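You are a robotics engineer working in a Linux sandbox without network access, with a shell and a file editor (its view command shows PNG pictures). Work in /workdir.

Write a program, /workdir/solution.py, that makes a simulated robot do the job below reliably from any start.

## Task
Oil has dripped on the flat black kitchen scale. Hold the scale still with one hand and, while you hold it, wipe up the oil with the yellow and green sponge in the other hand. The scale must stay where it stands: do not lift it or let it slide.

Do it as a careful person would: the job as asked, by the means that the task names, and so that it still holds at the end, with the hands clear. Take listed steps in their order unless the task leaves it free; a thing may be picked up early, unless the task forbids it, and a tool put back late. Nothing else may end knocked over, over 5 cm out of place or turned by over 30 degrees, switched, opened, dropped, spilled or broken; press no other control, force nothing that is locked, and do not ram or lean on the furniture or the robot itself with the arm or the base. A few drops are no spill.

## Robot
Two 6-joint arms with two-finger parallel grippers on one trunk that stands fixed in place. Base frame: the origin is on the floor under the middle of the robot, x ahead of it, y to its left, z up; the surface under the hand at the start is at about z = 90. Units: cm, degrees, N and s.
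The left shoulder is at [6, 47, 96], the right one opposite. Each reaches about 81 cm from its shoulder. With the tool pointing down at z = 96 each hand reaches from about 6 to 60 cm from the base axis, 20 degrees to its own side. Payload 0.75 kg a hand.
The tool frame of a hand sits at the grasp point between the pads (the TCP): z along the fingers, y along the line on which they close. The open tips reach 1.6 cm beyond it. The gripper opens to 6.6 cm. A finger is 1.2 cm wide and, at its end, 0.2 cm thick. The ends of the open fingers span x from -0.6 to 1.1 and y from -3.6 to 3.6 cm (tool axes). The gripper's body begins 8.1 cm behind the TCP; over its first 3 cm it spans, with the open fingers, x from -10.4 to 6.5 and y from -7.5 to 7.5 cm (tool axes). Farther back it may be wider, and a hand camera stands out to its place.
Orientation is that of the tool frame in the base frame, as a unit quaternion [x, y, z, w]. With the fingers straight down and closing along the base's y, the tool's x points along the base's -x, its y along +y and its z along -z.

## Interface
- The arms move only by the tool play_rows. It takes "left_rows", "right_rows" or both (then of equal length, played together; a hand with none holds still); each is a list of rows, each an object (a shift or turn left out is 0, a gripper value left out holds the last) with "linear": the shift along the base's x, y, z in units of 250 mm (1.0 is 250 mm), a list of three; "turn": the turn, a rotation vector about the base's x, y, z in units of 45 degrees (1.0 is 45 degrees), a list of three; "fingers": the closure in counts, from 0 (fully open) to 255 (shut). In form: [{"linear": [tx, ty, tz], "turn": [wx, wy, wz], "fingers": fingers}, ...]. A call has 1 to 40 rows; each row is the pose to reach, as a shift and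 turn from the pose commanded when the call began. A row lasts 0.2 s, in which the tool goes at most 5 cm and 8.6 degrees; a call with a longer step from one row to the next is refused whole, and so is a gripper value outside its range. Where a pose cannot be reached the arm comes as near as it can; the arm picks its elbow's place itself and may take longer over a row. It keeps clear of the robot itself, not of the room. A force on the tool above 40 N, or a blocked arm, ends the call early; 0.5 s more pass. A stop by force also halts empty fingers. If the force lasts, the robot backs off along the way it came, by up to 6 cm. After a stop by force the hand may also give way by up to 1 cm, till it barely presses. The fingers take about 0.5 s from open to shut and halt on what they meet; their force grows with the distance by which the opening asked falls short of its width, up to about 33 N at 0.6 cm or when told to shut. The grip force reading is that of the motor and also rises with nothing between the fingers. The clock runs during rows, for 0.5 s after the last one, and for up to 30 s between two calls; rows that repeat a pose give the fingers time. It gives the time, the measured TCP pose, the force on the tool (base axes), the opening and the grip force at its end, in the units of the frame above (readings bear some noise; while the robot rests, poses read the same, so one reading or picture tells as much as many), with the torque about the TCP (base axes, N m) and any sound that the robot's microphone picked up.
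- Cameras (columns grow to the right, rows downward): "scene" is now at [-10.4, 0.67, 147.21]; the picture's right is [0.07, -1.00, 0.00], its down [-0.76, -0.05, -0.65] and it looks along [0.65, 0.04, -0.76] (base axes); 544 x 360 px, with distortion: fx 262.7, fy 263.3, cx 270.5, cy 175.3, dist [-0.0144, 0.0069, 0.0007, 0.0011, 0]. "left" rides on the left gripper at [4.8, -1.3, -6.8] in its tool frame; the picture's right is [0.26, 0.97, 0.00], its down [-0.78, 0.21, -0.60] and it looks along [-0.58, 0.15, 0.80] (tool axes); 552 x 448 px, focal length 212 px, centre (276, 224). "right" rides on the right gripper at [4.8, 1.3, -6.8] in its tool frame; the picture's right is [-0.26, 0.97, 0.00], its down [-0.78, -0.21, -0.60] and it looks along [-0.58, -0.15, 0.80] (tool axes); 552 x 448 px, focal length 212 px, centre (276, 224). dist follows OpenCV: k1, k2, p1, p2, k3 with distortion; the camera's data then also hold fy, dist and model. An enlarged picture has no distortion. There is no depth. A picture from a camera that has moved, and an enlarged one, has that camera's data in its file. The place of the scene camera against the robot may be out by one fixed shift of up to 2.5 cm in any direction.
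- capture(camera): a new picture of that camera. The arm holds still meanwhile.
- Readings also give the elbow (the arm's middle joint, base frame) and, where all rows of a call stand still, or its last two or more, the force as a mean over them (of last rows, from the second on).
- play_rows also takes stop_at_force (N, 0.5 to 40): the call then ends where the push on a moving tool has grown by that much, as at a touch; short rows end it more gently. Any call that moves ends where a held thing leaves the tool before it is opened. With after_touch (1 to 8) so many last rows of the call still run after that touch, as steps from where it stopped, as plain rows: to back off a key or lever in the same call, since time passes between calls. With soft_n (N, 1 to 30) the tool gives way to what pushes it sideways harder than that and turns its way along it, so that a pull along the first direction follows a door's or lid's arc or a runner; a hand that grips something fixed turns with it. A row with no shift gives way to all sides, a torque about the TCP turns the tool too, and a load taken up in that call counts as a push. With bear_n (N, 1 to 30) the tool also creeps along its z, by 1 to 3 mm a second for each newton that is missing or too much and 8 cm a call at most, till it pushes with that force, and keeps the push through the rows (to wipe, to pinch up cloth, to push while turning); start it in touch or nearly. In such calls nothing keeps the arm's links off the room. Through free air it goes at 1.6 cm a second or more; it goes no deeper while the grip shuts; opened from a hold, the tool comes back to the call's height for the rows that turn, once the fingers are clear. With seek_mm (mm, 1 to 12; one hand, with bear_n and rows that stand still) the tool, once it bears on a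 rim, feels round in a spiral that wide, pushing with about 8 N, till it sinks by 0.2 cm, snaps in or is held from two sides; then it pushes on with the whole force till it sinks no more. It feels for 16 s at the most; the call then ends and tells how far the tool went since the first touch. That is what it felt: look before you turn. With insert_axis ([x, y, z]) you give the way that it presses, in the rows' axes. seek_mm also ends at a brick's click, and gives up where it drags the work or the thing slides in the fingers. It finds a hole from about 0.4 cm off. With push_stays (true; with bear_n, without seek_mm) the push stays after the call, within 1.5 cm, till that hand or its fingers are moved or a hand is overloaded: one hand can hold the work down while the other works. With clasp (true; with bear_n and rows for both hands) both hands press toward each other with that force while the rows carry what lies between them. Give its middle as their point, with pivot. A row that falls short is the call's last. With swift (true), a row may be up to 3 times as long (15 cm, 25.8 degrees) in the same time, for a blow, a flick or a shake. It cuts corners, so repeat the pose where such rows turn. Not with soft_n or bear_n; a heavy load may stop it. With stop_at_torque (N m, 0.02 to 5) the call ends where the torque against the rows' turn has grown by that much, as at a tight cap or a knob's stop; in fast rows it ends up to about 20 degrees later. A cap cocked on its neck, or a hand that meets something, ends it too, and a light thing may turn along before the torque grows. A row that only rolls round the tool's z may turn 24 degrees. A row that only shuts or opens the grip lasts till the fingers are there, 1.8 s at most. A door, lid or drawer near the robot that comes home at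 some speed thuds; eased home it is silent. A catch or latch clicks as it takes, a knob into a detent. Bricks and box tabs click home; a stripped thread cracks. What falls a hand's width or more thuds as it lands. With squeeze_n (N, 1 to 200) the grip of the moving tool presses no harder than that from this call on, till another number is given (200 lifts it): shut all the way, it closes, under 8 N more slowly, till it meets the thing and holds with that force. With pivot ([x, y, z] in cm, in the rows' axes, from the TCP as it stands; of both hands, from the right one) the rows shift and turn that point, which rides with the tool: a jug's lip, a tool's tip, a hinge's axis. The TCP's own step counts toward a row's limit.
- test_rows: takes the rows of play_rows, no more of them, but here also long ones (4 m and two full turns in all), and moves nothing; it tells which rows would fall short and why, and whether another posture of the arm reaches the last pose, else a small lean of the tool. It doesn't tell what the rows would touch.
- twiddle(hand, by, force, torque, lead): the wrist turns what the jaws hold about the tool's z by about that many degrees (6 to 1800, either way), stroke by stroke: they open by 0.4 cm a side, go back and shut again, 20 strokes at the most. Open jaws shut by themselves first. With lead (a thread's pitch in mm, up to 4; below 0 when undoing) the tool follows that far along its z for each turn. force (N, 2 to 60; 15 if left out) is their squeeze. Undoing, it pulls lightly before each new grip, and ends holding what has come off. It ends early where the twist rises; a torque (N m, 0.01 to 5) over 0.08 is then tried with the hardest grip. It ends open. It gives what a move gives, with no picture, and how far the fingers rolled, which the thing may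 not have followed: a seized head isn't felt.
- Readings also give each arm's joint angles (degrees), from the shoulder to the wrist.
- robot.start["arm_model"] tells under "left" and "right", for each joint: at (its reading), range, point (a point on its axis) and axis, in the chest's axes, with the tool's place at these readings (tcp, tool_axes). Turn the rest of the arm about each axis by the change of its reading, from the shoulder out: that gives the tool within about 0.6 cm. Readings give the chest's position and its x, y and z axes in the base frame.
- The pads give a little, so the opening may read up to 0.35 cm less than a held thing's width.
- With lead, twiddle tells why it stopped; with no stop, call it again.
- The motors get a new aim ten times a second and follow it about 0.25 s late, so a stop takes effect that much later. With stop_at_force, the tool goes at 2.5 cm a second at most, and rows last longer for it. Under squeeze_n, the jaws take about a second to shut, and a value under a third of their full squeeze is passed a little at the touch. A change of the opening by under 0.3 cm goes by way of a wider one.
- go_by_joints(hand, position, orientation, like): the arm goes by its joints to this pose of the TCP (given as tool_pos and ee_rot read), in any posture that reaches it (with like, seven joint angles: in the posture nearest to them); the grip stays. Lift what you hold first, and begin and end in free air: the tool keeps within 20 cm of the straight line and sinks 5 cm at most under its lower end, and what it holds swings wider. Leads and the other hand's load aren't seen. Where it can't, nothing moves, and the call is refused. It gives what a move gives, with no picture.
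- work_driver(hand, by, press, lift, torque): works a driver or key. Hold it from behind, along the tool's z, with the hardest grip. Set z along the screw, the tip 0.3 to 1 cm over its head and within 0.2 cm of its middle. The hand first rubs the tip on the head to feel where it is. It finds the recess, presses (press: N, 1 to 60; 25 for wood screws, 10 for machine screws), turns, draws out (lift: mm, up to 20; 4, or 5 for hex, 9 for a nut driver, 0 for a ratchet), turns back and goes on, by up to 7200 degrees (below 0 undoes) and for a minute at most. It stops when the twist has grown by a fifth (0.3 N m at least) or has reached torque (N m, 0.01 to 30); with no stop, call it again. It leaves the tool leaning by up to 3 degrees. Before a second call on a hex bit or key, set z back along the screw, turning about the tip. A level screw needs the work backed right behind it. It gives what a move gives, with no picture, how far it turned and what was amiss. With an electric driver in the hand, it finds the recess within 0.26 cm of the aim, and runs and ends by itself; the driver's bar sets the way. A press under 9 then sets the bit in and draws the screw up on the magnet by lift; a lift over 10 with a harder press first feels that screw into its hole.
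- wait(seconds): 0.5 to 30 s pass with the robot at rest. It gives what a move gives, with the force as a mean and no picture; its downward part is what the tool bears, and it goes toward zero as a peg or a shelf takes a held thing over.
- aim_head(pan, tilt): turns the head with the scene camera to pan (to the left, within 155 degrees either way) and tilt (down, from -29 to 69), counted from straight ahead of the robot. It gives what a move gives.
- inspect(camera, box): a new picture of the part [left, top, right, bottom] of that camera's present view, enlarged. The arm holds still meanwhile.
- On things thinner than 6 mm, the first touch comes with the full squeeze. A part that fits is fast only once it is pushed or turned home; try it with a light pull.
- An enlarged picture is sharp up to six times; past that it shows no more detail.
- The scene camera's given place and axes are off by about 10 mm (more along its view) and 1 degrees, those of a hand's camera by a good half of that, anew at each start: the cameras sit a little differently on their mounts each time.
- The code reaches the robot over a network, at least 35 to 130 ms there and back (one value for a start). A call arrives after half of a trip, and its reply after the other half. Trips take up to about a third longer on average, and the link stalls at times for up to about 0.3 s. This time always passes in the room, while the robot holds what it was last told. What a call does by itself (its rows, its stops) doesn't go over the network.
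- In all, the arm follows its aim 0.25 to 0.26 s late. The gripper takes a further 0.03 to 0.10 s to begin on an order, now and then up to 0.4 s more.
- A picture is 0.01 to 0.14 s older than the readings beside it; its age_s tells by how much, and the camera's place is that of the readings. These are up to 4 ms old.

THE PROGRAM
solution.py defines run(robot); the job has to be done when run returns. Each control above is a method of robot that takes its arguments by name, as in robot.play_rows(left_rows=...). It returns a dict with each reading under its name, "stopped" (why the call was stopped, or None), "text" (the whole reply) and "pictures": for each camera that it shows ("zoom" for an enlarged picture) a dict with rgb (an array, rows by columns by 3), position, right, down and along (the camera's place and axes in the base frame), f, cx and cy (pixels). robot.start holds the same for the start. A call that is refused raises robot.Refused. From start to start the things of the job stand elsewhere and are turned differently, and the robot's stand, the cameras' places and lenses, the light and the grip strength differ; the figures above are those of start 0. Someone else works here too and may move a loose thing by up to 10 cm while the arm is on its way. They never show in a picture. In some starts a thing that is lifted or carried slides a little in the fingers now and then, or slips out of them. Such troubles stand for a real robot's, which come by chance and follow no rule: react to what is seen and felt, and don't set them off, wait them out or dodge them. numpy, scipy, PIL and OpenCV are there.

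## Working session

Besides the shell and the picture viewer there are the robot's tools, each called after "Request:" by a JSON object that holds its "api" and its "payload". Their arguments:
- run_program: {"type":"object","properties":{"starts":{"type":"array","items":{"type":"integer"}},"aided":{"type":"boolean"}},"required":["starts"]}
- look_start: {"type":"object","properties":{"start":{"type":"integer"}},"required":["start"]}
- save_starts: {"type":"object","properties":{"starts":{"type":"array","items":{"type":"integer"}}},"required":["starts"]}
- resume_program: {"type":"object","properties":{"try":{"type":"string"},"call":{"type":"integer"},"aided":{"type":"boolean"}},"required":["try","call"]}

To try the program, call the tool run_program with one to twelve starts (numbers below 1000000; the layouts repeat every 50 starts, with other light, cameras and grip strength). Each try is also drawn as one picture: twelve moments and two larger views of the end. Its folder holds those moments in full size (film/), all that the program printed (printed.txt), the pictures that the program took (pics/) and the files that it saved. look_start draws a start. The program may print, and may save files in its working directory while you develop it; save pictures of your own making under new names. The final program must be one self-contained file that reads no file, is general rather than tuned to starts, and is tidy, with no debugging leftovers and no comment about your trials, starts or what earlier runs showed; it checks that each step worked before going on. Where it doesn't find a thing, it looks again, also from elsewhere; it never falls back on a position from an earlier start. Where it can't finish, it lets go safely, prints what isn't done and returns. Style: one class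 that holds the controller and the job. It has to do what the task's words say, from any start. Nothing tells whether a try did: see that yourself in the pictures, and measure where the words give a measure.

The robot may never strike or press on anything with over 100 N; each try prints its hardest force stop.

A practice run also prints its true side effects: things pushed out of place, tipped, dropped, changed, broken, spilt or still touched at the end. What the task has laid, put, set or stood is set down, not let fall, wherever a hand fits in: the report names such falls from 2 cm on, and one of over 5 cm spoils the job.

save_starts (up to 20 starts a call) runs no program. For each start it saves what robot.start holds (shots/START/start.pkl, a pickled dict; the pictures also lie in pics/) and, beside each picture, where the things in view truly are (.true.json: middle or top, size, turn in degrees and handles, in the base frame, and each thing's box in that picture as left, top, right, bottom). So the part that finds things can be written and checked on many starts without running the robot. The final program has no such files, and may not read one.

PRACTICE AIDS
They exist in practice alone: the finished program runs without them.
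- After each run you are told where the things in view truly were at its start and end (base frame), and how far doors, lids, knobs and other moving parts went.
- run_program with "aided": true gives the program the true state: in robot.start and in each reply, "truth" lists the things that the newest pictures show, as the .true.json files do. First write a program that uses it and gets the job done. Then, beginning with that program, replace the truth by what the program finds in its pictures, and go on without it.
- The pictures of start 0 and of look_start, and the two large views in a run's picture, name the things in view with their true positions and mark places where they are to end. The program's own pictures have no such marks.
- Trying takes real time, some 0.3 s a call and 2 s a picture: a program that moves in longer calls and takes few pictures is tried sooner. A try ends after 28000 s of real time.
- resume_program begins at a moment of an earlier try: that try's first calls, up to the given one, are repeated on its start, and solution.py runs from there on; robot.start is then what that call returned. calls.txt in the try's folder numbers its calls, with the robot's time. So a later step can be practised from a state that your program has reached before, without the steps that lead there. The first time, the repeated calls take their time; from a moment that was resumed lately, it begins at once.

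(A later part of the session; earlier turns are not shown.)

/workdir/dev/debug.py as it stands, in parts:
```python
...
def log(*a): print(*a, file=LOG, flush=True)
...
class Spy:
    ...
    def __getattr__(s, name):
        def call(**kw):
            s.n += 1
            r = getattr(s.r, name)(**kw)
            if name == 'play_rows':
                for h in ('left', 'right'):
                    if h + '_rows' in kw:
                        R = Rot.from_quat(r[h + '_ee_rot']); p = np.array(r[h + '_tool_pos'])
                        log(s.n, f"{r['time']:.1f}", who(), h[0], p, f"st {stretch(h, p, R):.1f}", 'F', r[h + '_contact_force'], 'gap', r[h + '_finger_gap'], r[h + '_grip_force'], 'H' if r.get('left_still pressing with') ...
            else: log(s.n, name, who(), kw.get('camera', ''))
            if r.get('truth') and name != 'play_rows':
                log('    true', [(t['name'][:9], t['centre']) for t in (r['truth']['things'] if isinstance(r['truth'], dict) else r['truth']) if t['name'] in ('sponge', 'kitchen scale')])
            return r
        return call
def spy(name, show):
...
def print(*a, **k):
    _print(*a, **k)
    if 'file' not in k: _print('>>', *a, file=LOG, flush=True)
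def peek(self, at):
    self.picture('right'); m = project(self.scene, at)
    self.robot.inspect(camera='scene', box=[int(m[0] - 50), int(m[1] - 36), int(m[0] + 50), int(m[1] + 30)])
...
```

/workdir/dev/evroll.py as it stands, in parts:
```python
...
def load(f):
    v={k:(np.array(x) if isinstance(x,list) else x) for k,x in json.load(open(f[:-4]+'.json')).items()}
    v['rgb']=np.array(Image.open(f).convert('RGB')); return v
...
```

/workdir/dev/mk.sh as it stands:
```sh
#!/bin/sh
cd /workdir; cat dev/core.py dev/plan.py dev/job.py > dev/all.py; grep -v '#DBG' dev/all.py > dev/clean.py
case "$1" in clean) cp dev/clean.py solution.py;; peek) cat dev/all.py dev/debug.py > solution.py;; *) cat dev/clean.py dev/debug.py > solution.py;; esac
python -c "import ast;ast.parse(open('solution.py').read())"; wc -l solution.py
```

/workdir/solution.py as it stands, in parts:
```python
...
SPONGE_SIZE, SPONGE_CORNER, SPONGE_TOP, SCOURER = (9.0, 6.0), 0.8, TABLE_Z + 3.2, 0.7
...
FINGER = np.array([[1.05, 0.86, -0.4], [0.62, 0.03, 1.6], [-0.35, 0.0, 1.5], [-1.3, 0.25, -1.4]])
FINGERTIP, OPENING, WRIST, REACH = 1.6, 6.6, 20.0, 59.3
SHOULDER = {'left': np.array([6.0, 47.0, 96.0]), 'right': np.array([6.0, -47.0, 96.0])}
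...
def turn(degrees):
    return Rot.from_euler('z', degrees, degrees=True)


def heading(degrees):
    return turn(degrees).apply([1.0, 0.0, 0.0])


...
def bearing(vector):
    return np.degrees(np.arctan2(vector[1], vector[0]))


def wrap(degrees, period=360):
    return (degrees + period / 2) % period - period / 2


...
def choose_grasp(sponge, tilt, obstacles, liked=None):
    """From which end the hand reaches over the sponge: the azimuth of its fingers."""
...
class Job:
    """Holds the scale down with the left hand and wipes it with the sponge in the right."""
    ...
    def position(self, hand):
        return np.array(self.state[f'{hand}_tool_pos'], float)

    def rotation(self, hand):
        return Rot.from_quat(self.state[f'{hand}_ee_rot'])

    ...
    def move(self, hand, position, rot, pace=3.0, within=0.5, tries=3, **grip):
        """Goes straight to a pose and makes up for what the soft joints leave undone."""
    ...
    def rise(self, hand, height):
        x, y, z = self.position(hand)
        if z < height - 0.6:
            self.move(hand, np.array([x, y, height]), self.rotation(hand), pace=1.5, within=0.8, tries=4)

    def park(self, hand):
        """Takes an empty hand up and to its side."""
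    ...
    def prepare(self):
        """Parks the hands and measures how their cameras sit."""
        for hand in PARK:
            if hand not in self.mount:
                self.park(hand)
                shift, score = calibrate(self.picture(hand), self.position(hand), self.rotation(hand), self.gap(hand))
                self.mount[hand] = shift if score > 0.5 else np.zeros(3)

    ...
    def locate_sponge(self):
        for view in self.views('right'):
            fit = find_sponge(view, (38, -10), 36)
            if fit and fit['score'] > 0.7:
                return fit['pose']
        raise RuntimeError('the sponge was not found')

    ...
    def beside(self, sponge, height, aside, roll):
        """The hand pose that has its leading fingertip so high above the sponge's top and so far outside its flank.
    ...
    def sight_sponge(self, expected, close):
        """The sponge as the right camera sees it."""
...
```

```bash
cd /workdir; cat dev/lg.sh; cat dev/show.py; W=190 dev/lg.sh 011 23 | tail -n 110 | head -n 80; ls runs/011_start23 runs/011_start23/pics | head -80
```

```text
#!/bin/sh
# lg.sh run start pattern
grep -v "^    true" /workdir/runs/$(printf %03d $1)_start$2/log.txt | grep -v "^[0-9]* \(capture\|inspect\|aim_head\)" | sed -e 's/np.float64//g; s/array//g; s/ m 0.00//; s/  */ /g' | cut -c1-${W:-150}
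# usage: show.py ncols run:cam:i,j,k ...   (i-th picture of that camera, 0 = first taken by anyone)
import sys, glob
from PIL import Image, ImageDraw
n=int(sys.argv[1]); ims=[]
for a in sys.argv[2:]:
    run,cam,idx=a.split(':'); r,s=run.split('_'); fs=sorted(glob.glob(f'runs/{int(r):03d}_start{s}/pics/*_{cam}.png'))
    for f in (fs if idx=='*' else [fs[int(i)] for i in idx.split(',')]):
        im=Image.open(f).convert('RGB'); ImageDraw.Draw(im).text((4,4),run+' '+f.split('/')[-1],fill=(255,0,255)); ims.append(im)
w=max(i.width for i in ims); h=max(i.height for i in ims)
M=Image.new('RGB',(w*n,h*((len(ims)+n-1)//n)))
for k,i in enumerate(ims): M.paste(i,(w*(k%n),h*(k//n)))
if M.width>1700: M=M.resize((1700,M.height*1700//M.width),Image.LANCZOS)
M.save('dev/t.png')
1 2.4 move<park<prepare l [ 28.22 32.71 110.13] st 43.2 F [10.1, -6.9, 5.2] gap 6.59 0.0 - 
 calibrate (([-0.47, 0.49, 0.38]), (0.9326923076923077))
3 5.6 move<park<prepare r [ 28.1 -39.92 109.99] st 41.3 F [-4.2, -2.9, -9.2] gap 6.59 0.1 - 
 calibrate (([-0.09, 0.23, 0.23]), (1.0))
 fit_scale [49.62 12.18 93. 60.16] tip [0.06 0.24] sc 0.99 seen 1.00
 find_scale 0.664867092113759
 fit_scale [50.79 10.72 94.21 61.7 ] tip [-1.21 -0.91] sc 0.97 seen 1.00
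 find_oil [(19.04, ([0.05, 2.41]), ([5.4, 4.9]))]
 choose_tilt 50
 choose_hold (([6.2, 9.1, 0. ]), (-63.71579335042199))
8 10.7 move<hold_scale l [ 44.92 22. 106.59] st 44.2 F [0.6, 1.9, 4.7] gap 0.0 23.3 - 
 fit_scale [49.09 10.27 91.72 60.8 ] tip [-2.24 -1.13] sc 0.93 seen 0.89
 find_scale 0.6745237106161869
10 12.2 move<hold_scale l [43.7 20.87 98.86] st 39.5 F [2.4, 0.3, 6.2] gap 0.0 23.9 - 
 fit_scale [49.42 10.05 92.2 60.86] tip [-1.88 -3.9 ] sc 0.99 seen 0.65
12 13.9 move<hold_scale l [43.92 20.72 94.73] st 38.1 F [1.1, 0.0, 6.3] gap 0.0 23.3 - 
13 17.3 press<hold_scale l [44.12 20.58 92.93] st 37.3 F [-1.5, 1.8, 12.7] gap 0.0 23.2 H 
 choose_tilt 50
 find_sponge [ 42.33 -18.67 96.19 170.61] tip [ 0.05 -0.29] sc 1.00 seen 1.00
 choose_grasp 350.61115784232925
16 21.0 move<take_sponge r [ 33.33 -17.54 103.18] st 39.6 F [-3.6, -13.2, -3.1] gap 6.59 0.0 H 
 find_sponge [ 41.79 -21.2 93.51 164.99] tip [-3.06 -2.34] sc 1.00 seen 1.00
18 22.9 move<take_sponge r [ 36.94 -19.48 98.88] st 38.6 F [-0.6, 2.0, 6.5] gap 6.59 0.1 H 
19 23.9 move<take_sponge r [ 36.82 -19.95 98.04] st 38.0 F [0.4, 3.6, 5.3] gap 6.59 0.2 H 
 find_sponge [ 42.05 -21.19 93.27 164.47] tip [-3.1 -1.35] sc 1.00 seen 1.00
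21 25.6 move<take_sponge r [ 39.22 -20.47 95.54] st 37.6 F [-1.0, 2.5, 6.9] gap 6.59 0.0 H 
 find_sponge None
>> Setback: the sponge does not lie where it was expected.
23 27.5 move<rise<park r [ 39.31 -20.47 100.26] st 40.1 F [0.7, -0.7, -9.4] gap 6.59 0.1 H 
24 28.7 move<rise<park r [ 39.27 -20.51 101.92] st 40.2 F [0.7, 0.7, -9.0] gap 6.59 0.0 H 
25 31.0 move<park<take_sponge r [ 28.3 -39.99 111. ] st 42.1 F [1.0, 1.3, -9.2] gap 6.59 0.0 H 
 find_sponge [ 42.32 -18.66 96.41 170.69] tip [ 0.04 -0.4 ] sc 1.00 seen 1.00
 choose_grasp 350.69363545959834
28 34.8 move<take_sponge r [ 33.42 -17.58 103.67] st 39.7 F [-3.8, -13.8, -4.1] gap 6.59 0.1 H 
 find_sponge [ 41.78 -21.2 93.56 165.04] tip [-3.16 -2.42] sc 1.00 seen 1.00
30 36.7 move<take_sponge r [ 36.75 -19.42 98.82] st 38.5 F [-0.2, 1.3, 5.5] gap 6.59 0.0 H 
31 37.7 move<take_sponge r [ 36.71 -19.8 98.22] st 38.1 F [-1.2, 0.1, 5.0] gap 6.59 0.1 H 
 find_sponge [ 42.05 -21.15 93.27 164.52] tip [-3.05 -1.44] sc 1.00 seen 1.00
33 39.4 move<take_sponge r [ 39.2 -20.41 95.48] st 37.7 F [-0.8, 2.2, 6.7] gap 6.59 0.2 H 
 find_sponge None
>> Setback: the sponge does not lie where it was expected.
35 41.2 move<rise<park r [ 39.24 -20.54 100.17] st 40.0 F [0.5, -0.5, -9.9] gap 6.59 0.1 H 
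36 42.4 move<rise<park r [ 39.29 -20.42 101.96] st 40.5 F [0.3, 0.6, -9.9] gap 6.59 0.1 H 
37 44.8 move<park<take_sponge r [ 28.32 -39.86 111.11] st 42.2 F [1.4, 2.4, -9.1] gap 6.59 0.1 H 
 find_sponge [ 42.21 -18.6 96.47 171.04] tip [ 0.04 -0.37] sc 1.00 seen 1.00
 choose_grasp 351.03968595741594
40 48.6 move<take_sponge r [ 33.28 -17.66 103.72] st 39.6 F [-3.4, -12.3, -2.5] gap 6.59 0.1 H 
 find_sponge [ 41.8 -21.21 93.53 164.98] tip [-3.09 -2.4 ] sc 1.00 seen 1.00
42 50.5 move<take_sponge r [ 36.97 -19.43 98.87] st 38.5 F [-0.9, 2.6, 5.6] gap 6.59 0.1 H 
43 51.5 move<take_sponge r [ 36.74 -19.93 98.08] st 38.0 F [1.0, 3.8, 5.5] gap 6.59 0.1 H 
 find_sponge [ 42.04 -21.18 93.26 164.45] tip [-3.1 -1.38] sc 1.00 seen 1.00
45 53.2 move<take_sponge r [ 39.19 -20.49 95.4 ] st 37.6 F [-0.3, 1.9, 6.3] gap 6.59 0.0 H 
 find_sponge None
>> Setback: the sponge does not lie where it was expected.
47 55.1 move<rise<park r [ 39.21 -20.55 100.12] st 39.9 F [0.1, -0.1, -10.5] gap 6.59 0.1 H 
48 56.2 move<rise<park r [ 39.29 -20.41 102.04] st 40.5 F [0.7, 0.8, -9.6] gap 6.59 0.1 H 
49 58.6 move<park<take_sponge r [ 28.13 -39.9 111.04] st 42.1 F [0.8, 1.5, -8.9] gap 6.59 0.0 H 
 find_sponge [ 42.46 -18.68 96.22 171.13] tip [ 0.06 -0.37] sc 1.00 seen 1.00
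 choose_grasp 351.1344253640445
52 62.4 move<take_sponge r [ 33.87 -17.7 103.57] st 39.6 F [-3.3, -14.3, -4.3] gap 6.59 0.0 H 
 find_sponge [ 41.85 -21.19 93.51 165.03] tip [-3.13 -2.39] sc 1.00 seen 1.00
54 64.3 move<take_sponge r [ 36.68 -19.49 98.85] st 38.3 F [-0.8, 3.0, 6.5] gap 6.59 0.2 H 
55 65.2 move<take_sponge r [ 36.71 -19.89 98.29] st 38.0 F [0.2, 1.7, 6.4] gap 6.59 0.0 H 
 find_sponge [ 42.04 -21.19 93.3 164.48] tip [-3.11 -1.46] sc 1.00 seen 1.00
57 67.0 move<take_sponge r [ 39.34 -20.5 95.52] st 37.7 F [-0.4, 2.5, 7.2] gap 6.59 0.0 H 
 find_sponge None
>> Setback: the sponge does not lie where it was expected.
59 68.9 move<rise<park r [ 39.32 -20.58 100.13] st 40.1 F [1.6, -0.7, -10.6] gap 6.59 0.1 H 
60 70.0 move<rise<park r [ 39.39 -20.41 101.89] st 40.6 F [0.3, -0.5, -9.5] gap 6.59 0.0 H 
61 72.6 move<park<take_sponge r [ 28.39 -39.94 111.1 ] st 42.2 F [2.5, 2.0, -9.4] gap 6.59 0.0 H 
 find_sponge [ 42.4 -18.71 96.09 170.69] tip [ 0.06 -0.27] sc 1.00 seen 1.00
 choose_grasp 350.6930031463629
64 76.4 move<take_sponge r [ 33.46 -17.66 103.79] st 39.7 F [-4.2, -12.7, -3.9] gap 6.59 0.0 H 
 find_sponge [ 41.81 -21.19 93.52 165. ] tip [-3.13 -2.43] sc 1.00 seen 1.00
66 78.3 move<take_sponge r [ 36.7 -19.5 98.65] st 38.2 F [-0.5, 2.3, 7.6] gap 6.59 0.0 H 
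67 79.3 move<take_sponge r [ 36.79 -19.89 98.25] st 38.1 F [-0.9, 3.4, 6.4] gap 6.59 0.0 H 
 find_sponge [ 42.05 -21.16 93.29 164.53] tip [-3.02 -1.46] sc 1.00 seen 1.00
69 81.0 move<take_sponge r [ 39.28 -20.41 95.46] st 37.8 F [0.1, 2.8, 6.5] gap 6.59 0.1 H 
 find_sponge None
>> Setback: the sponge does not lie where it was expected.
runs/011_start23:
calls.txt
film
film.png
log.txt
pics
printed.txt
solution.py

runs/011_start23/pics:
000_left.json
000_left.png
000_right.json
000_right.png
000_scene.json
000_scene.png
002_left.json
002_left.png
005_right.json
005_right.png
007_scene.json
007_scene.png
008_zoom.json
008_zoom.png
010_left.json
010_left.png
013_left.json
013_left.png
019_scene.json
019_scene.png
021_right.json
021_right.png
025_right.json
025_right.png
027_right.json
027_right.png
032_right.json
032_right.png
033_zoom.json
033_zoom.png
037_right.json
037_right.png
038_zoom.json
038_zoom.png
039_right.json
039_right.png
044_right.json
044_right.png
045_right.json
045_right.png
046_zoom.json
046_zoom.png
050_zoom.json
050_zoom.png
065_zoom.json
065_zoom.png
074_right.json
074_right.png
075_right.json
075_right.png
076_zoom.json
076_zoom.png
078_right.json
078_right.png
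079_zoom.json
079_zoom.png
082_right.json
082_right.png
083_zoom.json
083_zoom.png
086_right.json
086_right.png
089_scene.json
089_scene.png
091_right.json
091_right.png
095_right.json
095_right.png
098_right.json
098_right.png
```

```bash
cd /workdir; W=170 dev/lg.sh 11 23 | sed -n '14,200p' | grep -v "rise<park" | head -n 75; python dev/show.py 5 '11_23:right:*'
```

```text
10 12.2 move<hold_scale l [43.63 20.92 98.75] st 39.2 F [2.5, -0.5, 6.5] gap 6.59 0.0 - 
 fit_scale [49.37 10.09 92.11 60.87] tip [-1.54 -3.7 ] sc 0.97 seen 0.69
12 14.1 hold_scale l [43.55 20.85 98.59] st 39.1 F [-0.4, 0.0, 4.1] gap 0.0 23.3 - 
13 15.7 move<hold_scale l [43.97 20.73 94.84] st 38.1 F [1.1, -0.8, 6.8] gap 0.0 23.6 - 
14 19.1 press<hold_scale l [44.2 20.63 92.92] st 37.3 F [-1.6, 0.6, 12.8] gap 0.0 23.7 H 
 choose_tilt 50
 fit_sponge [ 42.6 -18.89 95.43 171.31] tip [ 0. -0.] sc 1.00 seen 1.00
 choose_grasp 351.3058030312743
17 22.8 move<take_sponge r [ 32.87 -18.92 104.63] st 36.0 F [-2.2, -5.1, 1.3] gap 6.59 0.0 H 
 fit_sponge [ 42.01 -21.4 93.67 165.02] tip [-3.45 -3.34] sc 1.00 seen 1.00
19 25.1 move<take_sponge r [ 37.69 -21.06 100.35] st 35.2 F [-1.1, 2.3, 6.9] gap 6.59 0.1 H 
20 26.1 move<take_sponge r [ 37.88 -21.5 99.9 ] st 34.9 F [-0.1, 3.4, 6.6] gap 6.59 0.1 H 
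 fit_sponge [ 42.37 -21.18 93.45 344.65] tip [-3.5 -2.66] sc 0.99 seen 1.00
22 27.8 move<take_sponge r [ 41.03 -22.15 97.03] st 34.9 F [-2.1, -3.1, 4.2] gap 6.59 0.1 H 
 fit_sponge [ 42.59 -21.04 93.3 344.47] tip [-3.69 -1.84] sc 0.99 seen 0.95
24 29.5 move<take_sponge r [ 41.65 -21.79 94.47] st 34.1 F [0.0, -1.3, 3.7] gap 6.59 0.1 H 
25 30.9 move<take_sponge r [ 41.72 -21.03 94.09] st 34.8 F [-6.9, -12.1, -0.2] gap 6.59 0.1 H 
26 32.0 move<take_sponge r [ 41.78 -20.72 94.39] st 35.2 F [-7.2, -12.1, 0.3] gap 6.59 0.1 H 
29 34.1 move<take_sponge r [ 42.04 -19.58 93.5 ] st 39.0 F [-7.7, -12.7, 0.5] gap 6.59 0.2 H 
30 35.5 move<take_sponge r [ 42.17 -19.49 93.01] st 39.1 F [-0.6, 0.3, 5.4] gap 6.59 0.0 H 
31 36.7 move<take_sponge r [ 42.13 -19.63 92.49] st 38.9 F [0.5, 2.9, 6.7] gap 6.59 0.1 H 
 sponge_roll 3.0890930717490335
35 39.5 take_sponge r [ 42.18 -19.65 92.45] st 38.9 F [0.1, -1.3, 3.7] gap 4.1 7.8 H 
36 41.0 move<rise<take_sponge r [ 41.97 -19.98 94.4 ] st 39.8 F [0.2, -1.8, -10.3] gap 3.56 7.6 H 
37 42.4 move<rise<take_sponge r [ 42.26 -19.75 96.31] st 40.1 F [0.4, -0.4, -8.9] gap 3.13 8.4 H 
 sponge_roll 5.58069562357835
41 45.6 move<stand_by r [38.2 -1.56 97.91] st 43.0 F [-11.2, -12.0, -1.3] gap 2.95 9.5 H 
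42 46.6 move<stand_by r [38.69 -1.65 96.83] st 42.6 F [3.7, 1.1, 6.4] gap 2.95 9.2 H 
 fit_scale [49.6 11.93 93.7 60.43] tip [-0. -0.] sc 0.77 seen 1.00
 find_oil [(17.68, ([0.01, 2.14]), ([5.3, 4.9]))]
44 48.9 move<wipe_round r [47.3 7.53 95.55] st 54.6 F [-17.2, -20.1, -2.9] gap 2.99 10.1 H 
45 49.8 move<wipe_round r [47.64 7.63 95.33] st 54.7 F [-8.1, -9.4, 4.9] gap 2.99 10.4 H 
46 52.0 press<wipe_round r [47.88 7.79 94.94] st 54.7 F [1.8, 2.9, 10.2] gap 3.02 10.8 H 
47 56.6 press<wipe_round r [46.63 9.11 93.94] st 54.5 F [1.4, 14.1, 8.5] gap 3.1 13.3 H 
48 57.8 move<rise<stand_by r [46.99 8.35 94.23] st 54.8 F [-5.2, -0.3, -0.9] gap 3.06 12.3 H 
49 58.9 move<rise<stand_by r [47.29 8.44 94.94] st 55.0 F [-1.8, -2.0, -4.1] gap 3.02 11.3 H 
50 60.1 move<rise<stand_by r [47.04 8.83 95.57] st 55.1 F [-1.1, -2.3, -8.3] gap 2.99 10.0 H 
51 61.1 move<rise<stand_by r [46.77 9.07 96.07] st 55.2 F [5.1, 6.0, -5.8] gap 2.99 9.5 H 
52 63.3 move<stand_by r [38.28 -1.47 98.16] st 42.7 F [13.2, 14.6, -1.6] gap 2.99 9.4 H 
53 64.3 move<stand_by r [37.95 -1.68 97.51] st 42.3 F [5.9, 10.5, 2.5] gap 2.99 9.5 H 
54 65.3 move<stand_by r [38.23 -1.86 97.36] st 42.3 F [-3.7, -5.9, 2.0] gap 2.99 9.4 H 
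 fit_scale [49.57 11.91 93.74 60.35] tip [-0. -0.] sc 0.77 seen 1.00
 find_oil []
>> Done: wiping up the oil.
56 66.4 move<stand_by<return_sponge r [38.25 -1.83 96.21] st 42.3 F [-8.2, -8.7, 0.7] gap 2.99 9.8 H 
57 69.3 move<return_sponge r [ 41.72 -20.72 95.32] st 39.1 F [-1.6, -3.5, -6.5] gap 2.95 10.0 H 
58 70.3 move<return_sponge r [ 41.87 -20.95 96.08] st 39.2 F [-0.7, 2.2, -8.1] gap 2.95 9.9 H 
59 71.7 move<return_sponge r [ 42.06 -20.61 95.02] st 38.2 F [1.6, 2.4, 6.3] gap 2.95 9.4 H 
60 72.9 move<return_sponge r [ 41.91 -20.78 93.3 ] st 38.0 F [2.8, 1.8, 7.0] gap 2.99 9.6 H 
61 74.7 press<return_sponge r [ 41.9 -20.8 93.19] st 38.0 F [0.9, 0.6, 6.4] gap 2.99 10.2 H 
 sponge_roll 5.710956642920394
65 76.4 return_sponge r [ 41.84 -20.83 92.99] st 37.8 F [1.1, 1.7, 6.5] gap 6.59 0.1 H 
68 78.0 move<rise<return_sponge r [ 41.57 -21.01 95.05] st 38.8 F [1.0, -1.4, -10.2] gap 6.59 0.1 H 
69 79.1 move<rise<return_sponge r [ 41.78 -20.79 97. ] st 39.2 F [-0.3, 0.8, -9.2] gap 6.59 0.1 H 
72 81.0 move<return_sponge r [ 36. -18.65 102.09] st 40.2 F [1.8, -0.4, -9.7] gap 6.59 0.1 H 
>> Setback: the sponge does not lie where it was expected.
74 83.7 move<park<take_sponge r [ 28.11 -39.89 111.04] st 42.1 F [0.0, 1.6, -8.5] gap 6.59 0.1 H ['heard: thud']
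 fit_sponge [ 32.87 -26.89 96.39 154.05] tip [-0. -0.] sc 1.00 seen 1.00
 choose_grasp 334.054946481539
77 87.6 move<take_sponge<return_sponge r [ 23.7 -23.86 105.09] st 34.0 F [0.9, -7.3, -1.2] gap 6.59 0.1 H 
 fit_sponge [ 32.66 -29.54 93.68 148.09] tip [-3.12 -2.59] sc 1.00 seen 1.00
79 89.9 move<take_sponge<return_sponge r [ 28.5 -28.17 99.68] st 30.2 F [1.6, 12.1, 1.7] gap 6.59 0.2 H 
80 91.0 move<take_sponge<return_sponge r [ 28.7 -28.36 100.05] st 30.0 F [2.4, 13.9, 0.7] gap 6.59 0.0 H 
 fit_sponge [ 33.05 -29.32 93.39 327.84] tip [-3.48 -1.9 ] sc 0.99 seen 1.00
82 92.7 move<take_sponge<return_sponge r [ 31.44 -29.93 97.62] st 28.2 F [-2.2, 0.9, 7.9] gap 6.59 0.1 H 
83 93.6 move<take_sponge<return_sponge r [ 31.65 -29.81 96.84] st 27.9 F [-1.1, 1.4, 6.5] gap 6.59 0.1 H 
 fit_sponge [ 33.33 -29.24 93.2 327.61] tip [-3.58 -1.04] sc 0.99 seen 0.95
85 95.3 move<take_sponge<return_sponge r [ 32.05 -29.55 94.47] st 27.1 F [-2.0, 2.2, 6.9] gap 6.59 0.0 H 
86 96.7 move<take_sponge<return_sponge r [ 32.53 -29.06 93.84] st 27.7 F [-6.5, -9.7, 1.8] gap 6.59 0.0 H 
87 97.8 move<take_sponge<return_sponge r [ 32.82 -28.54 94.3 ] st 28.3 F [-6.1, -9.5, 0.6] gap 6.59 0.1 H 
90 99.9 move<take_sponge<return_sponge r [ 33.13 -27.81 93.52] st 32.1 F [-5.8, -12.1, 0.8] gap 6.59 0.1 H 
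91 101.3 move<take_sponge<return_sponge r [ 33.35 -27.79 92.51] st 32.1 F [-2.9, -4.6, 4.1] gap 6.59 0.0 H 
 sponge_roll 2.145814878382538
95 104.1 take_sponge<return_sponge r [ 33.46 -27.79 92.57] st 32.1 F [-4.1, -3.8, 1.9] gap 4.07 7.5 H 
96 105.7 move<rise<take_sponge r [ 33.43 -27.86 95.29] st 33.4 F [1.8, 1.7, -8.9] gap 3.49 7.6 H 
```

View /workdir/dev/t.png

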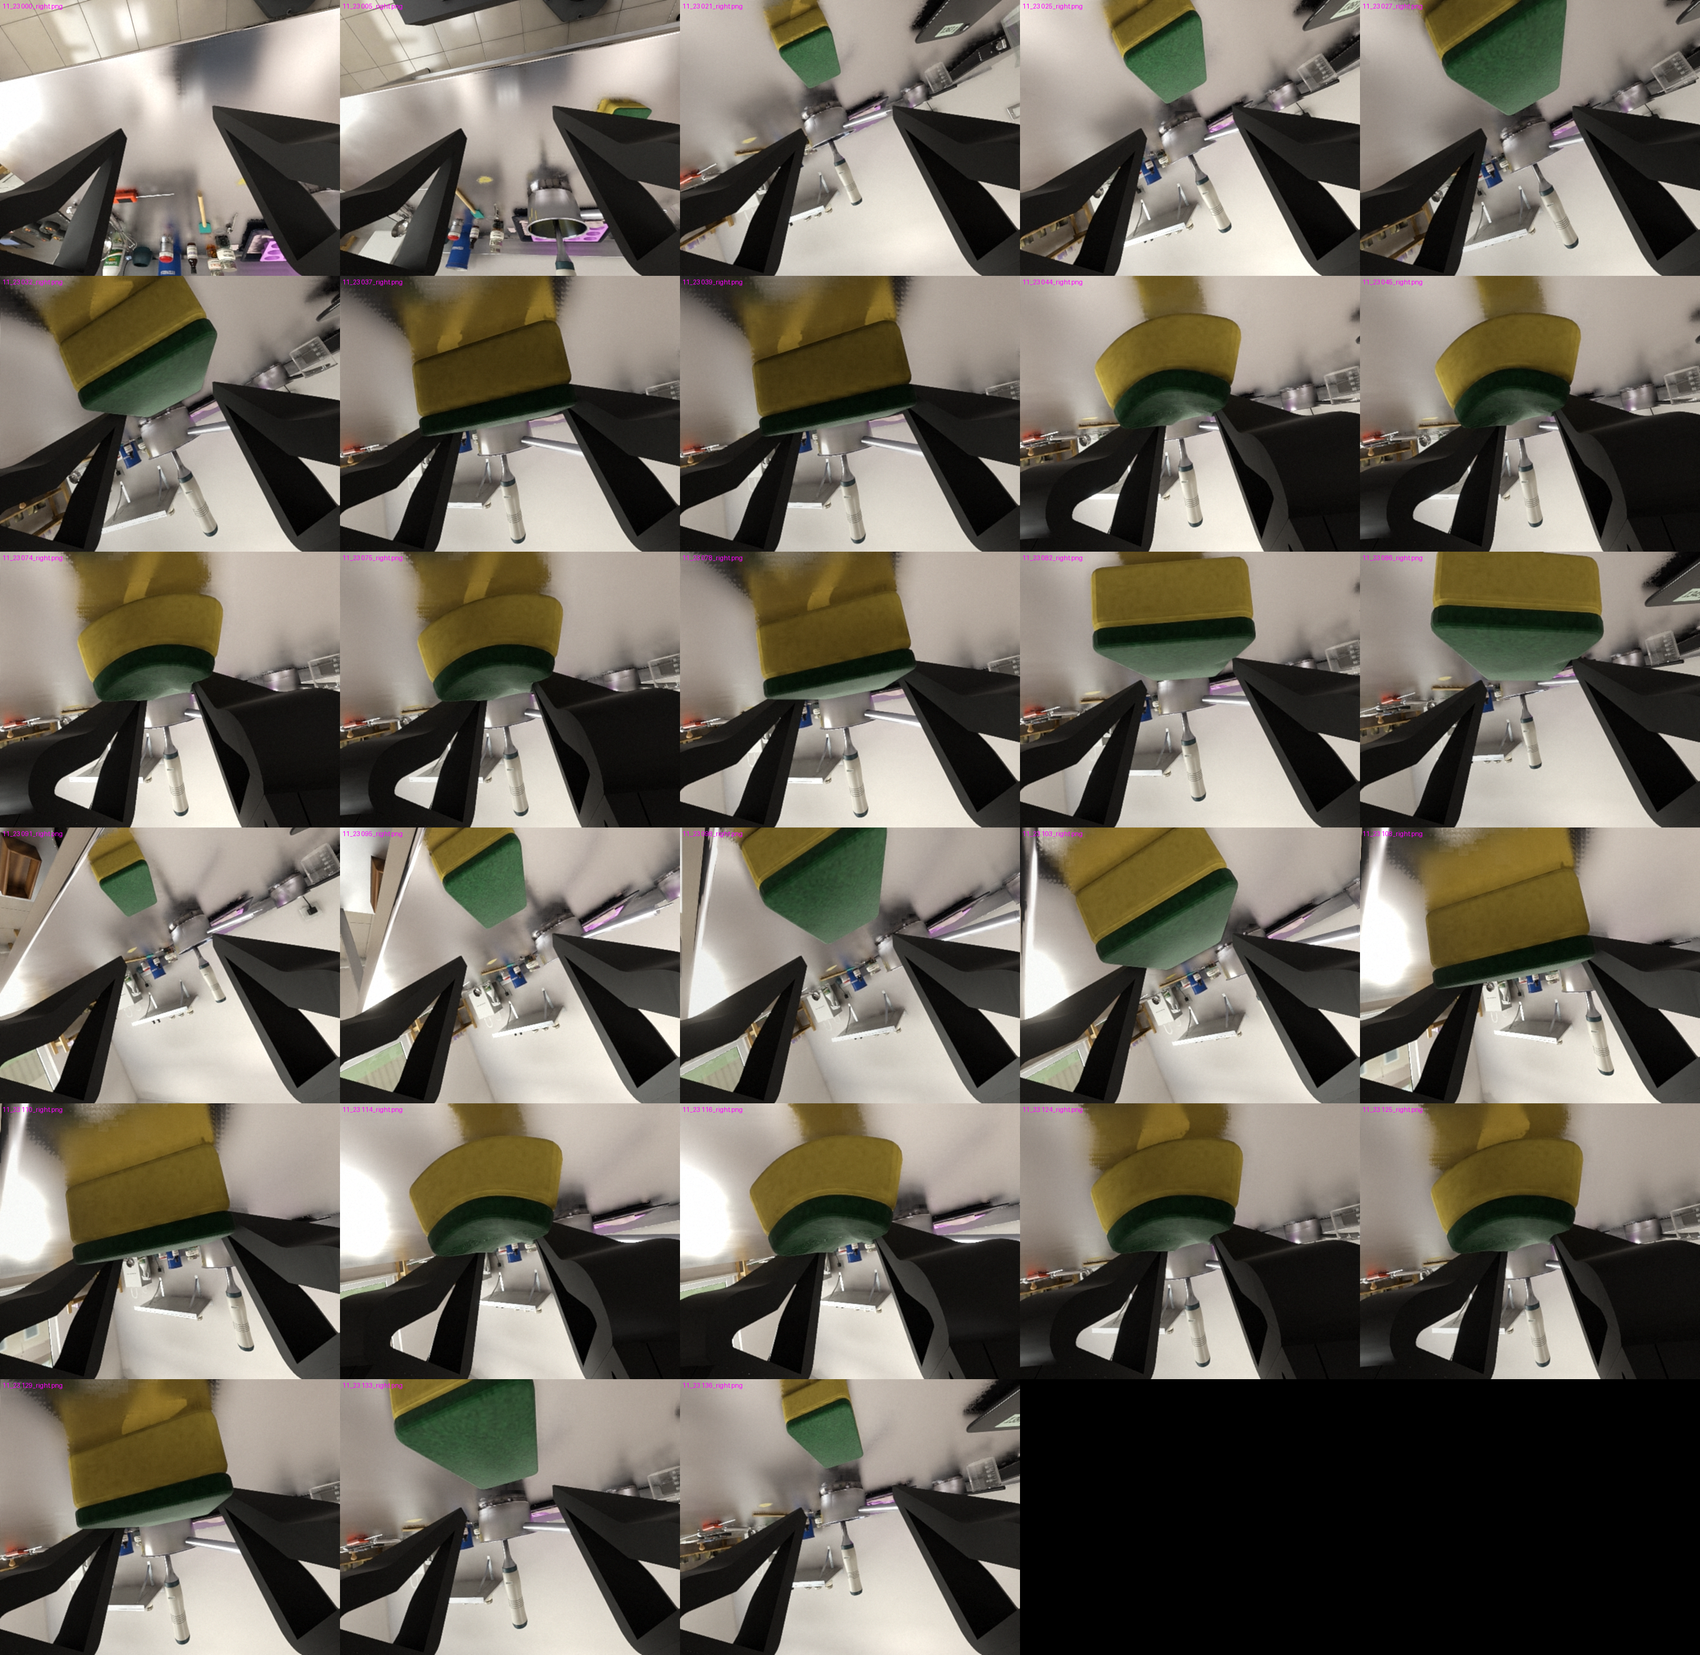

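```bash
cd /workdir; W=170 dev/lg.sh 11 13 | sed -n '18,45p'; python dev/show.py 4 '11_13:right:2,3,4,5,6,7' '11_13:zoom:1,2'; grep "true" runs/011_start13/log.txt | sed -n 6,16p
```

```text
14 19.0 press<hold_scale l [37.31 19.76 93.15] st 33.5 F [-1.2, 2.5, 15.4] gap 0.0 15.8 H 
 choose_tilt 47
 fit_sponge [ 47. -11. 95.16 51.28] tip [-0. 0.] sc 1.00 seen 1.00
 choose_grasp 51.275391373334806
17 23.5 move<take_sponge r [ 40.66 -17.13 105.08] st 37.6 F [0.1, 1.5, 8.0] gap 6.6 0.0 H 
 fit_sponge [45.98 -9.13 94.99 52.96] tip [-1.24 -0.61] sc 1.00 seen 1.00
19 25.9 move<take_sponge r [ 42.71 -11.57 100.69] st 40.4 F [-9.9, -9.6, -0.5] gap 6.6 0.0 H 
20 26.9 move<take_sponge r [ 42.85 -11.24 101.14] st 40.6 F [-9.3, -8.2, -2.1] gap 6.6 0.0 H 
 fit_sponge [46.19 -8.92 94.65 52.48] tip [-1.38 -0.41] sc 1.00 seen 1.00
22 28.6 move<take_sponge r [44.66 -9.06 98.34] st 41.8 F [-8.6, -11.9, 0.8] gap 6.6 0.0 H 
 fit_sponge [46.26 -8.86 94.39 52.29] tip [-1.6 -0.08] sc 0.99 seen 1.00
24 30.4 move<take_sponge r [45.22 -8.46 96.15] st 41.7 F [1.3, 2.7, 6.8] gap 6.6 0.1 H 
25 31.4 move<take_sponge r [44.89 -8.79 95.35] st 41.1 F [2.2, 3.8, 5.2] gap 6.6 0.1 H 
26 32.8 move<take_sponge r [45.45 -9.6 95.13] st 41.1 F [-9.0, -9.2, 1.2] gap 6.6 0.1 H 
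27 34.0 move<take_sponge r [45.97 -9.65 95.59] st 41.3 F [-6.9, -6.9, 3.3] gap 6.6 0.0 H 
30 36.3 move<take_sponge r [46.83 -9.99 94.97] st 42.2 F [-12.6, -7.9, 1.4] gap 6.6 0.0 H 
31 37.7 move<take_sponge r [46.96 -9.88 94.33] st 42.2 F [2.3, 0.3, 7.2] gap 6.6 0.1 H 
32 38.9 move<take_sponge r [ 46.81 -10.21 93.74] st 41.8 F [4.1, 1.9, 7.1] gap 6.6 0.1 H 
 sponge_roll 20.515598151191853
>> Setback: the sponge does not lie flat between the fingers.
36 41.3 move<rise<park r [ 46.66 -10.35 98.99] st 44.3 F [0.7, -0.3, -10.2] gap 6.6 0.0 H 
37 42.7 move<rise<park r [ 46.71 -10.02 101.86] st 44.8 F [1.2, 1.6, -7.0] gap 6.6 0.1 H 
38 46.2 move<park<take_sponge r [ 28.29 -39.77 111.97] st 42.7 F [2.3, 2.2, -7.9] gap 6.6 0.1 H 
39 47.2 move<park<take_sponge r [ 28.04 -40.12 110.46] st 41.4 F [11.0, 4.5, 9.5] gap 6.6 0.0 H 
46 53.8 move<views<locate_sponge r [ 27.83 -20.27 114.1 ] st 51.2 F [-7.7, -11.7, -12.8] gap 6.6 0.1 H 
48 56.2 move<park<views r [ 28.19 -39.7 110.01] st 41.4 F [11.8, 5.3, 9.5] gap 6.6 0.0 H 
>> Setback: the sponge was not found.
55 63.1 move<views<locate_sponge r [ 27.83 -20.33 114. ] st 51.1 F [-7.6, -12.4, -12.8] gap 6.6 0.1 H 
    true [('sponge', [46.7, -8.6, 91.6]), ('kitchen s', [43.9, 10.1, 90.9])]
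    true [('sponge', [46.7, -8.6, 91.6]), ('kitchen s', [43.9, 10.1, 90.9])]
    true [('sponge', [46.7, -8.6, 91.6]), ('kitchen s', [43.9, 10.1, 90.9])]
    true [('sponge', [46.7, -8.6, 91.6]), ('kitchen s', [43.9, 10.1, 90.9])]
    true [('sponge', [46.7, -8.6, 91.6]), ('kitchen s', [43.9, 10.1, 90.9])]
    true [('sponge', [46.7, -8.6, 91.6]), ('kitchen s', [43.9, 10.1, 90.9])]
    true [('sponge', [46.7, -8.6, 91.6]), ('kitchen s', [43.9, 10.1, 90.9])]
    true [('sponge', [47.2, -8.7, 91.7]), ('kitchen s', [43.9, 10.1, 90.9])]
    true [('sponge', [47.2, -8.7, 91.7]), ('kitchen s', [43.9, 10.1, 90.9])]
    true [('sponge', [47.4, -9.0, 92.3]), ('kitchen s', [43.9, 10.1, 90.9])]
    true [('sponge', [47.4, -9.0, 92.3]), ('kitchen s', [43.9, 10.1, 90.9])]
```

View /workdir/dev/t.png

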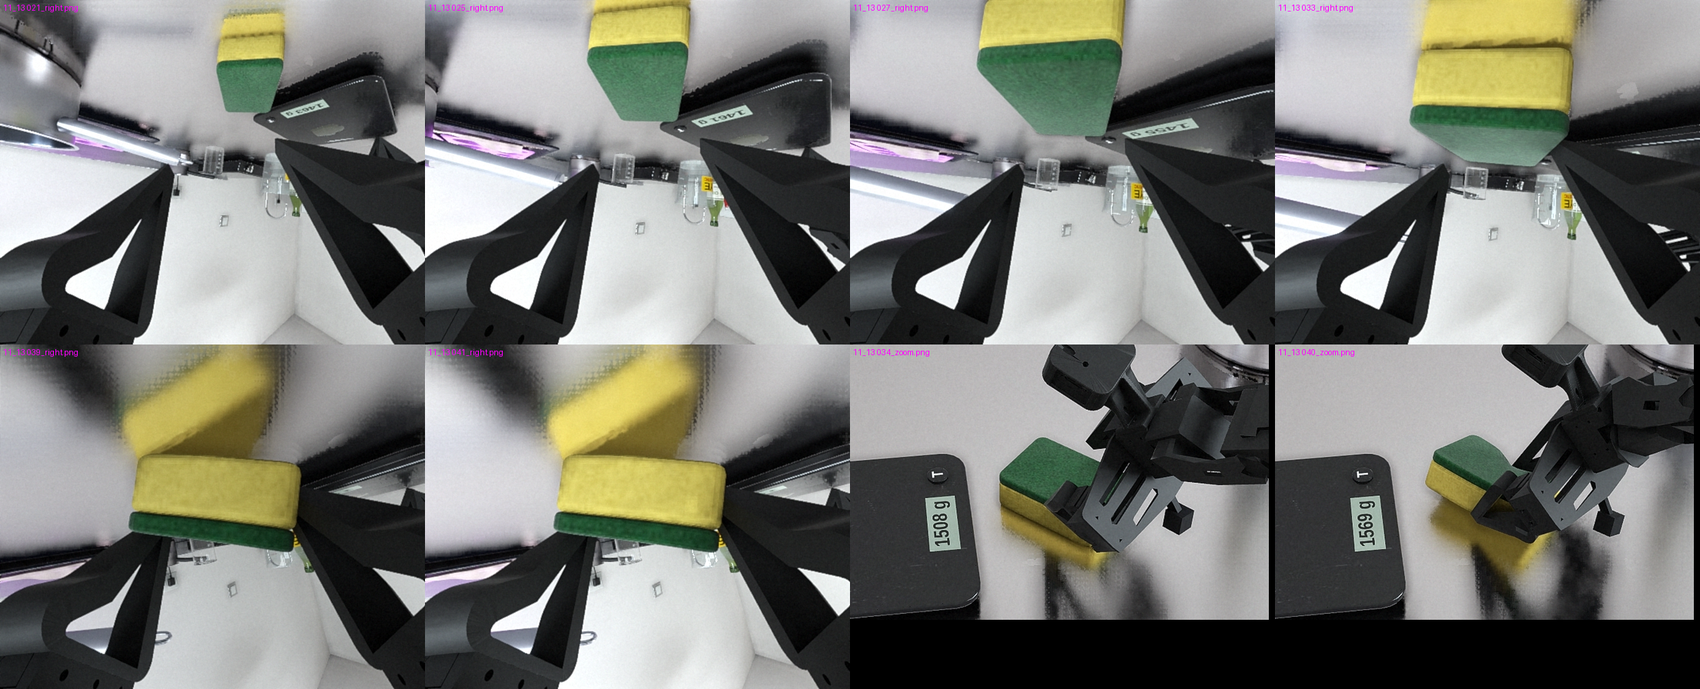

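```bash
cd /workdir; cat runs/011_start13/printed.txt | head -20; f=$(ls shots/13/*.true.json shots/13/pics/*.true.json 2>/dev/null | head -1); python - <<EOF
import json
d=json.load(open("$f"))
t=d['things'] if isinstance(d,dict) else d
print([x for x in t if x['name']=='sponge'])
EOF
head -c 600 runs/011_start13/calls.txt; cat dev/evplan.py
```

```text
Setback: the sponge does not lie flat between the fingers.
Setback: the sponge was not found.
Setback: the sponge was not found.
Setback: the sponge was not found.
Setback: the sponge was not found.
Setback: the sponge was not found.
Not done: wiping up the oil.
Done: putting the sponge back.
Done: taking the hands away.
[{'name': 'sponge', 'centre': [46.7, -8.6, 91.6], 'corners': [[51.8, -7.0, 91.7], [47.1, -3.2, 90.3], [41.6, -10.3, 90.3], [46.3, -14.0, 90.3]], 'top_z': 93.2, 'box': [0, 129, 85, 195]}]
1 2.0 s play_rows
2 2.1 s capture
3 5.3 s play_rows
4 5.4 s capture
5 6.8 s aim_head
6 6.9 s capture
7 7.2 s inspect
8 10.3 s play_rows
9 10.4 s capture
10 11.9 s play_rows
11 12.0 s capture
12 13.9 s play_rows
13 15.6 s play_rows
14 19.0 s play_rows
15 20.1 s aim_head
16 20.2 s capture
17 23.5 s play_rows
18 23.6 s capture
19 25.9 s play_rows
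20 26.9 s play_rows
21 27.0 s capture
22 28.6 s play_rows
23 28.7 s capture
24 30.4 s play_rows
25 31.4 s play_rows
26 32.8 s play_rows
27 34.0 s play_rows
28 34.1 s capture
29 34.2 s inspect
30 36.3 s play_rows
31 37.7 s play_rows
32 38.9 s play_rows
33import sys,json,time
exec(open('dev/core.py').read()+open('dev/plan.py').read())
np.set_printoptions(precision=1, suppress=True, linewidth=200)
EYE=np.array([-10.4,0.7,147.2])
def wrist(h,p,R):
    w=p-20*R.apply(UP)-SHOULDER[h]; r=np.hypot(*w[:2]); d=np.linalg.norm(w); L1,L2=30.6,30.0
    a=np.degrees(np.arctan2(w[2],r)); b=np.degrees(np.arccos(np.clip((L2**2+d*d-L1**2)/(2*L2*d),-1,1)))
    return (pointing(bearing(w),90+a-b).inv()*R).as_euler('ZYZ',degrees=True)

def truth(k):
    th={}
    for c in ('scene','left','right'):
        for t in json.load(open(f'shots/{k}/pics/000_{c}.true.json'))['things']: th[t['name']]=t
    c=np.array(th['sponge']['corners']); e=max(c[1]-c[0],c[2]-c[1],key=np.linalg.norm)
    return np.array([*th['kitchen scale']['centre'][:2],91.8,th['kitchen scale']['yaw']]), np.array([*th['sponge']['centre'][:2],92.4,bearing(e)])
def camview(p,R):
    return dict(position=p+R.apply([4.8,-1.3,-6.8]),right=R.apply([.26,.97,0]),down=R.apply([-.78,.21,-.6]),along=R.apply([-.58,.15,.8]),f=212,cx=276,cy=224)
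if __name__=='__main__':
  for k in range(40):
    sc,sp=truth(k); oil=place(sc,np.array([0,2.3,0])); t=choose_tilt(oil); t0=time.time()
    spot,R=choose_hold(sc,oil,t,EYE); dt=time.time()-t0; at=place(sc,spot); p=at-1.6*R.apply(UP); P=p+R.apply(gripper(0))
    az=bearing(oil-SHOULDER['right']); H=pointing(az,t).apply(gripper(3.2))
    cl=min(cKDTree(P).query(H+z*UP+oil+c)[0].min() for c in turn(az).apply(LOOP) for z in (2,4.5))
    cs=min(cKDTree(P).query(turn(az).apply(block((-4.5,4.5),(-3,3),(0,3.2)))+oil+c)[0].min() for c in turn(az).apply(LOOP))
    seen=[]
    for d in (13,7):
        u=project(camview(p+d*UP,R),place(sc,rim(SCALE_SIZE,2,1)[:,0])); seen.append(((u>0)&(u<[552,448])).all(1).mean())
    ob=cKDTree(np.concatenate([place(sc,block((-8.5,8.5),(-11,11),(0,0))),P]))
    a=choose_grasp(sp,t,ob); G=pointing(a,t); Q=sp[:3]+G.apply(gripper(6.6))
    hov=sp[:3]+8*(UP-0.8*np.tan(np.radians(t))*heading(a))
    print(k,f't{t} st{stretch("right",oil+3*UP,pointing(az,t)):.1f} | spot',spot[:2],f'lean {bearing(R.apply(UP)):.0f} cl {cl:.1f} cs {cs:.1f} x {P[:,0].max():.0f} st {stretch("left",p+13*UP,R):.0f} seen {seen[0]:.2f} {seen[1]:.2f}',wrist('left',p,R).round(),f'| az {wrap(a):.0f} room {ob.query(Q)[0].min():.1f} x {Q[:,0].max():.0f} st {stretch("right",sp[:3],G):.0f} {stretch("right",hov,G):.0f}',wrist('right',sp[:3],G).round())
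  print(dt)
```

```bash
cd /workdir; python - <<'EOF'
s=open('dev/debug.py').read()
old=s[s.index("            if r.get('truth') and name != 'play_rows':"):s.index("            return r\n        return call")]
new='''            if r.get('truth'):
                ts = {t['name']: t for t in (r['truth']['things'] if isinstance(r['truth'], dict) else r['truth'])}
                if 'sponge' in ts:
                    t = ts['sponge']; c = np.array(t['corners']); e = max(c[1] - c[0], c[2] - c[1], key=np.linalg.norm)
                    line = f"sponge {t['centre']} top {t['top_z']} yaw {wrap(bearing(e), 180):.0f}"
                    if line != getattr(s, 'last', None) or False: log('      T', line)
                    s.__dict__['last'] = line
'''
s=s.replace(old,new).replace("s.n = 0","s.n = 0; s.last = None")
open('dev/debug.py','w').write(s)
open('dev/lg.sh','w').write('''#!/bin/sh
# lg.sh run start
grep -v "^[0-9]* \\(capture\\|inspect\\|aim_head\\)" /workdir/runs/$(printf %03d $1)_start$2/log.txt | sed -e 's/np.float64//g; s/array//g; s/ m 0.00//; s/  */ /g' | cut -c1-${W:-150}
''')
EOF
cat > dev/test_push.py <<'EOF'


def sight(j):
    j.park('right')
    pose = j.locate_sponge()
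    pose[2:] = SPONGE_TOP, choose_grasp(pose, j.tilt, cKDTree(np.array([[0., 0, 0]])), j.held_azimuth)
    side = 1 if (SHOULDER['right'] - pose[:3]) @ heading(pose[3] + 90) > 0 else -1
    return {'pose': pose, 'tip': np.zeros(2), 'side': side}

def run(robot):
    j = Job(Spy(robot)); j.prepare(); j.tilt = 47
    roll = 24
    sponge = sight(j)
    for depth, side in ((0.6, 1), (1.3, -1), (2.0, 1), (0.6, -1)):
        sponge['side'] = side
        log('== depth', depth, 'side', side)
        j.move('right', *j.beside(sponge, 9, 0.9, roll), within=1.5)
        sponge = j.sight_sponge(sponge, close=False)
        for height in (4, 1.2):
            j.move('right', *j.beside(sponge, height, 0.9, roll), pace=1.2, within=0.4, tries=2)
            sponge = j.sight_sponge(sponge, close=True)
        j.move('right', *j.beside(sponge, -depth, 0.9, roll), pace=0.8, within=0.3)
        for aside in (0, -0.7, -1.4, -2.1):
            j.move('right', *j.beside(sponge, -depth, aside, roll), pace=0.5, tries=1)
            rot = j.rotation('right'); tip = j.position('right') + rot.apply([FINGER[1, 0], side * OPENING / 2, FINGERTIP])
            d = turn(-sponge['pose'][3]).apply(tip - sponge['pose'][:3]); log('      tip', d * [1, side, 1] - [0, 3, 0])
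        j.peek(sponge['pose'][:3])
        j.move('right', *j.beside(sponge, -depth, -0.5, roll), pace=0.5, tries=1)
        j.rise('right', 99)
EOF
dev/mk.sh peek; cat dev/test_push.py >> solution.py
```

```text
729 solution.py
```

Request:
{"api": "run_program", "payload": {"starts": [13,23], "aided": true}}

```text
start 13: the program ran to its end; ended at 87 s after 78 calls; force stops 0; side effects: none; picture: runs/012_start13/film.png
truly, at the start (base frame, cm): sponge middle [46.7, -8.6, 91.6]; kitchen scale middle [43.9, 10.1, 90.9], turned 2.0 degrees; probe thermometer middle [58.0, -87.1, 90.9], turned -90.0 degrees; jug of lye solution middle [64.0, 35.0, 97.2], turned 110.0 degrees; spatula with a wooden handle middle [73.5, -68.5, 90.6], turned -178.0 degrees
truly, at the end (base frame, cm): sponge middle [47.3, -7.8, 91.6]; kitchen scale middle [43.9, 10.1, 90.9], turned 2.0 degrees; kitchen scale tare button middle [49.7, 1.7, 91.9], slid to -0.0 (shut 0.0, open 0.2); saucepan of soap batter middle [68.5, -26.5, 96.3], turned -90.0 degrees; cordless stick blender middle [67.5, -33.5, 108.5], turned -90.0 degrees; splash goggles middle [56.6, 54.1, 91.9], turned -87.0 degrees; jug of lye solution middle [64.0, 35.0, 97.2], turned 110.0 degrees; lab beaker middle [80.0, 15.2, 94.7], turned -90.0 degrees
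truly, parts that move: kitchen scale tare button slides from 0 (shut) to 2 (open) mm: -0 at the start, -0 to -0 on the way, -0 at the end

start 23: the program ran to its end; ended at 83 s after 77 calls; force stops 0; side effects: none; picture: runs/012_start23/film.png
truly, at the start (base frame, cm): sponge middle [42.4, -19.8, 91.6]; kitchen scale middle [49.1, 10.5, 90.9], turned 60.0 degrees; kitchen scale tare button middle [59.3, 11.0, 91.9], slid to -0.0 (shut 0.0, open 0.2); probe thermometer middle [63.0, -87.1, 90.9], turned -90.0 degrees
truly, at the end (base frame, cm): sponge middle [43.2, -19.0, 91.6]; kitchen scale middle [49.1, 10.5, 90.9], turned 60.0 degrees; saucepan of soap batter middle [73.5, -26.4, 96.3], turned -90.0 degrees; cordless stick blender middle [72.5, -33.5, 108.5], turned -90.0 degrees; kitchen scale tare button middle [59.3, 11.0, 91.9], slid to -0.0 (shut 0.0, open 0.2); splash goggles middle [61.6, 54.1, 91.9], turned -87.0 degrees; jug of lye solution middle [69.0, 35.0, 97.2], turned 110.0 degrees
truly, parts that move: kitchen scale tare button slides from 0 (shut) to 2 (open) mm: -0 at the start, -0 to -0 on the way, -0 at the end
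```

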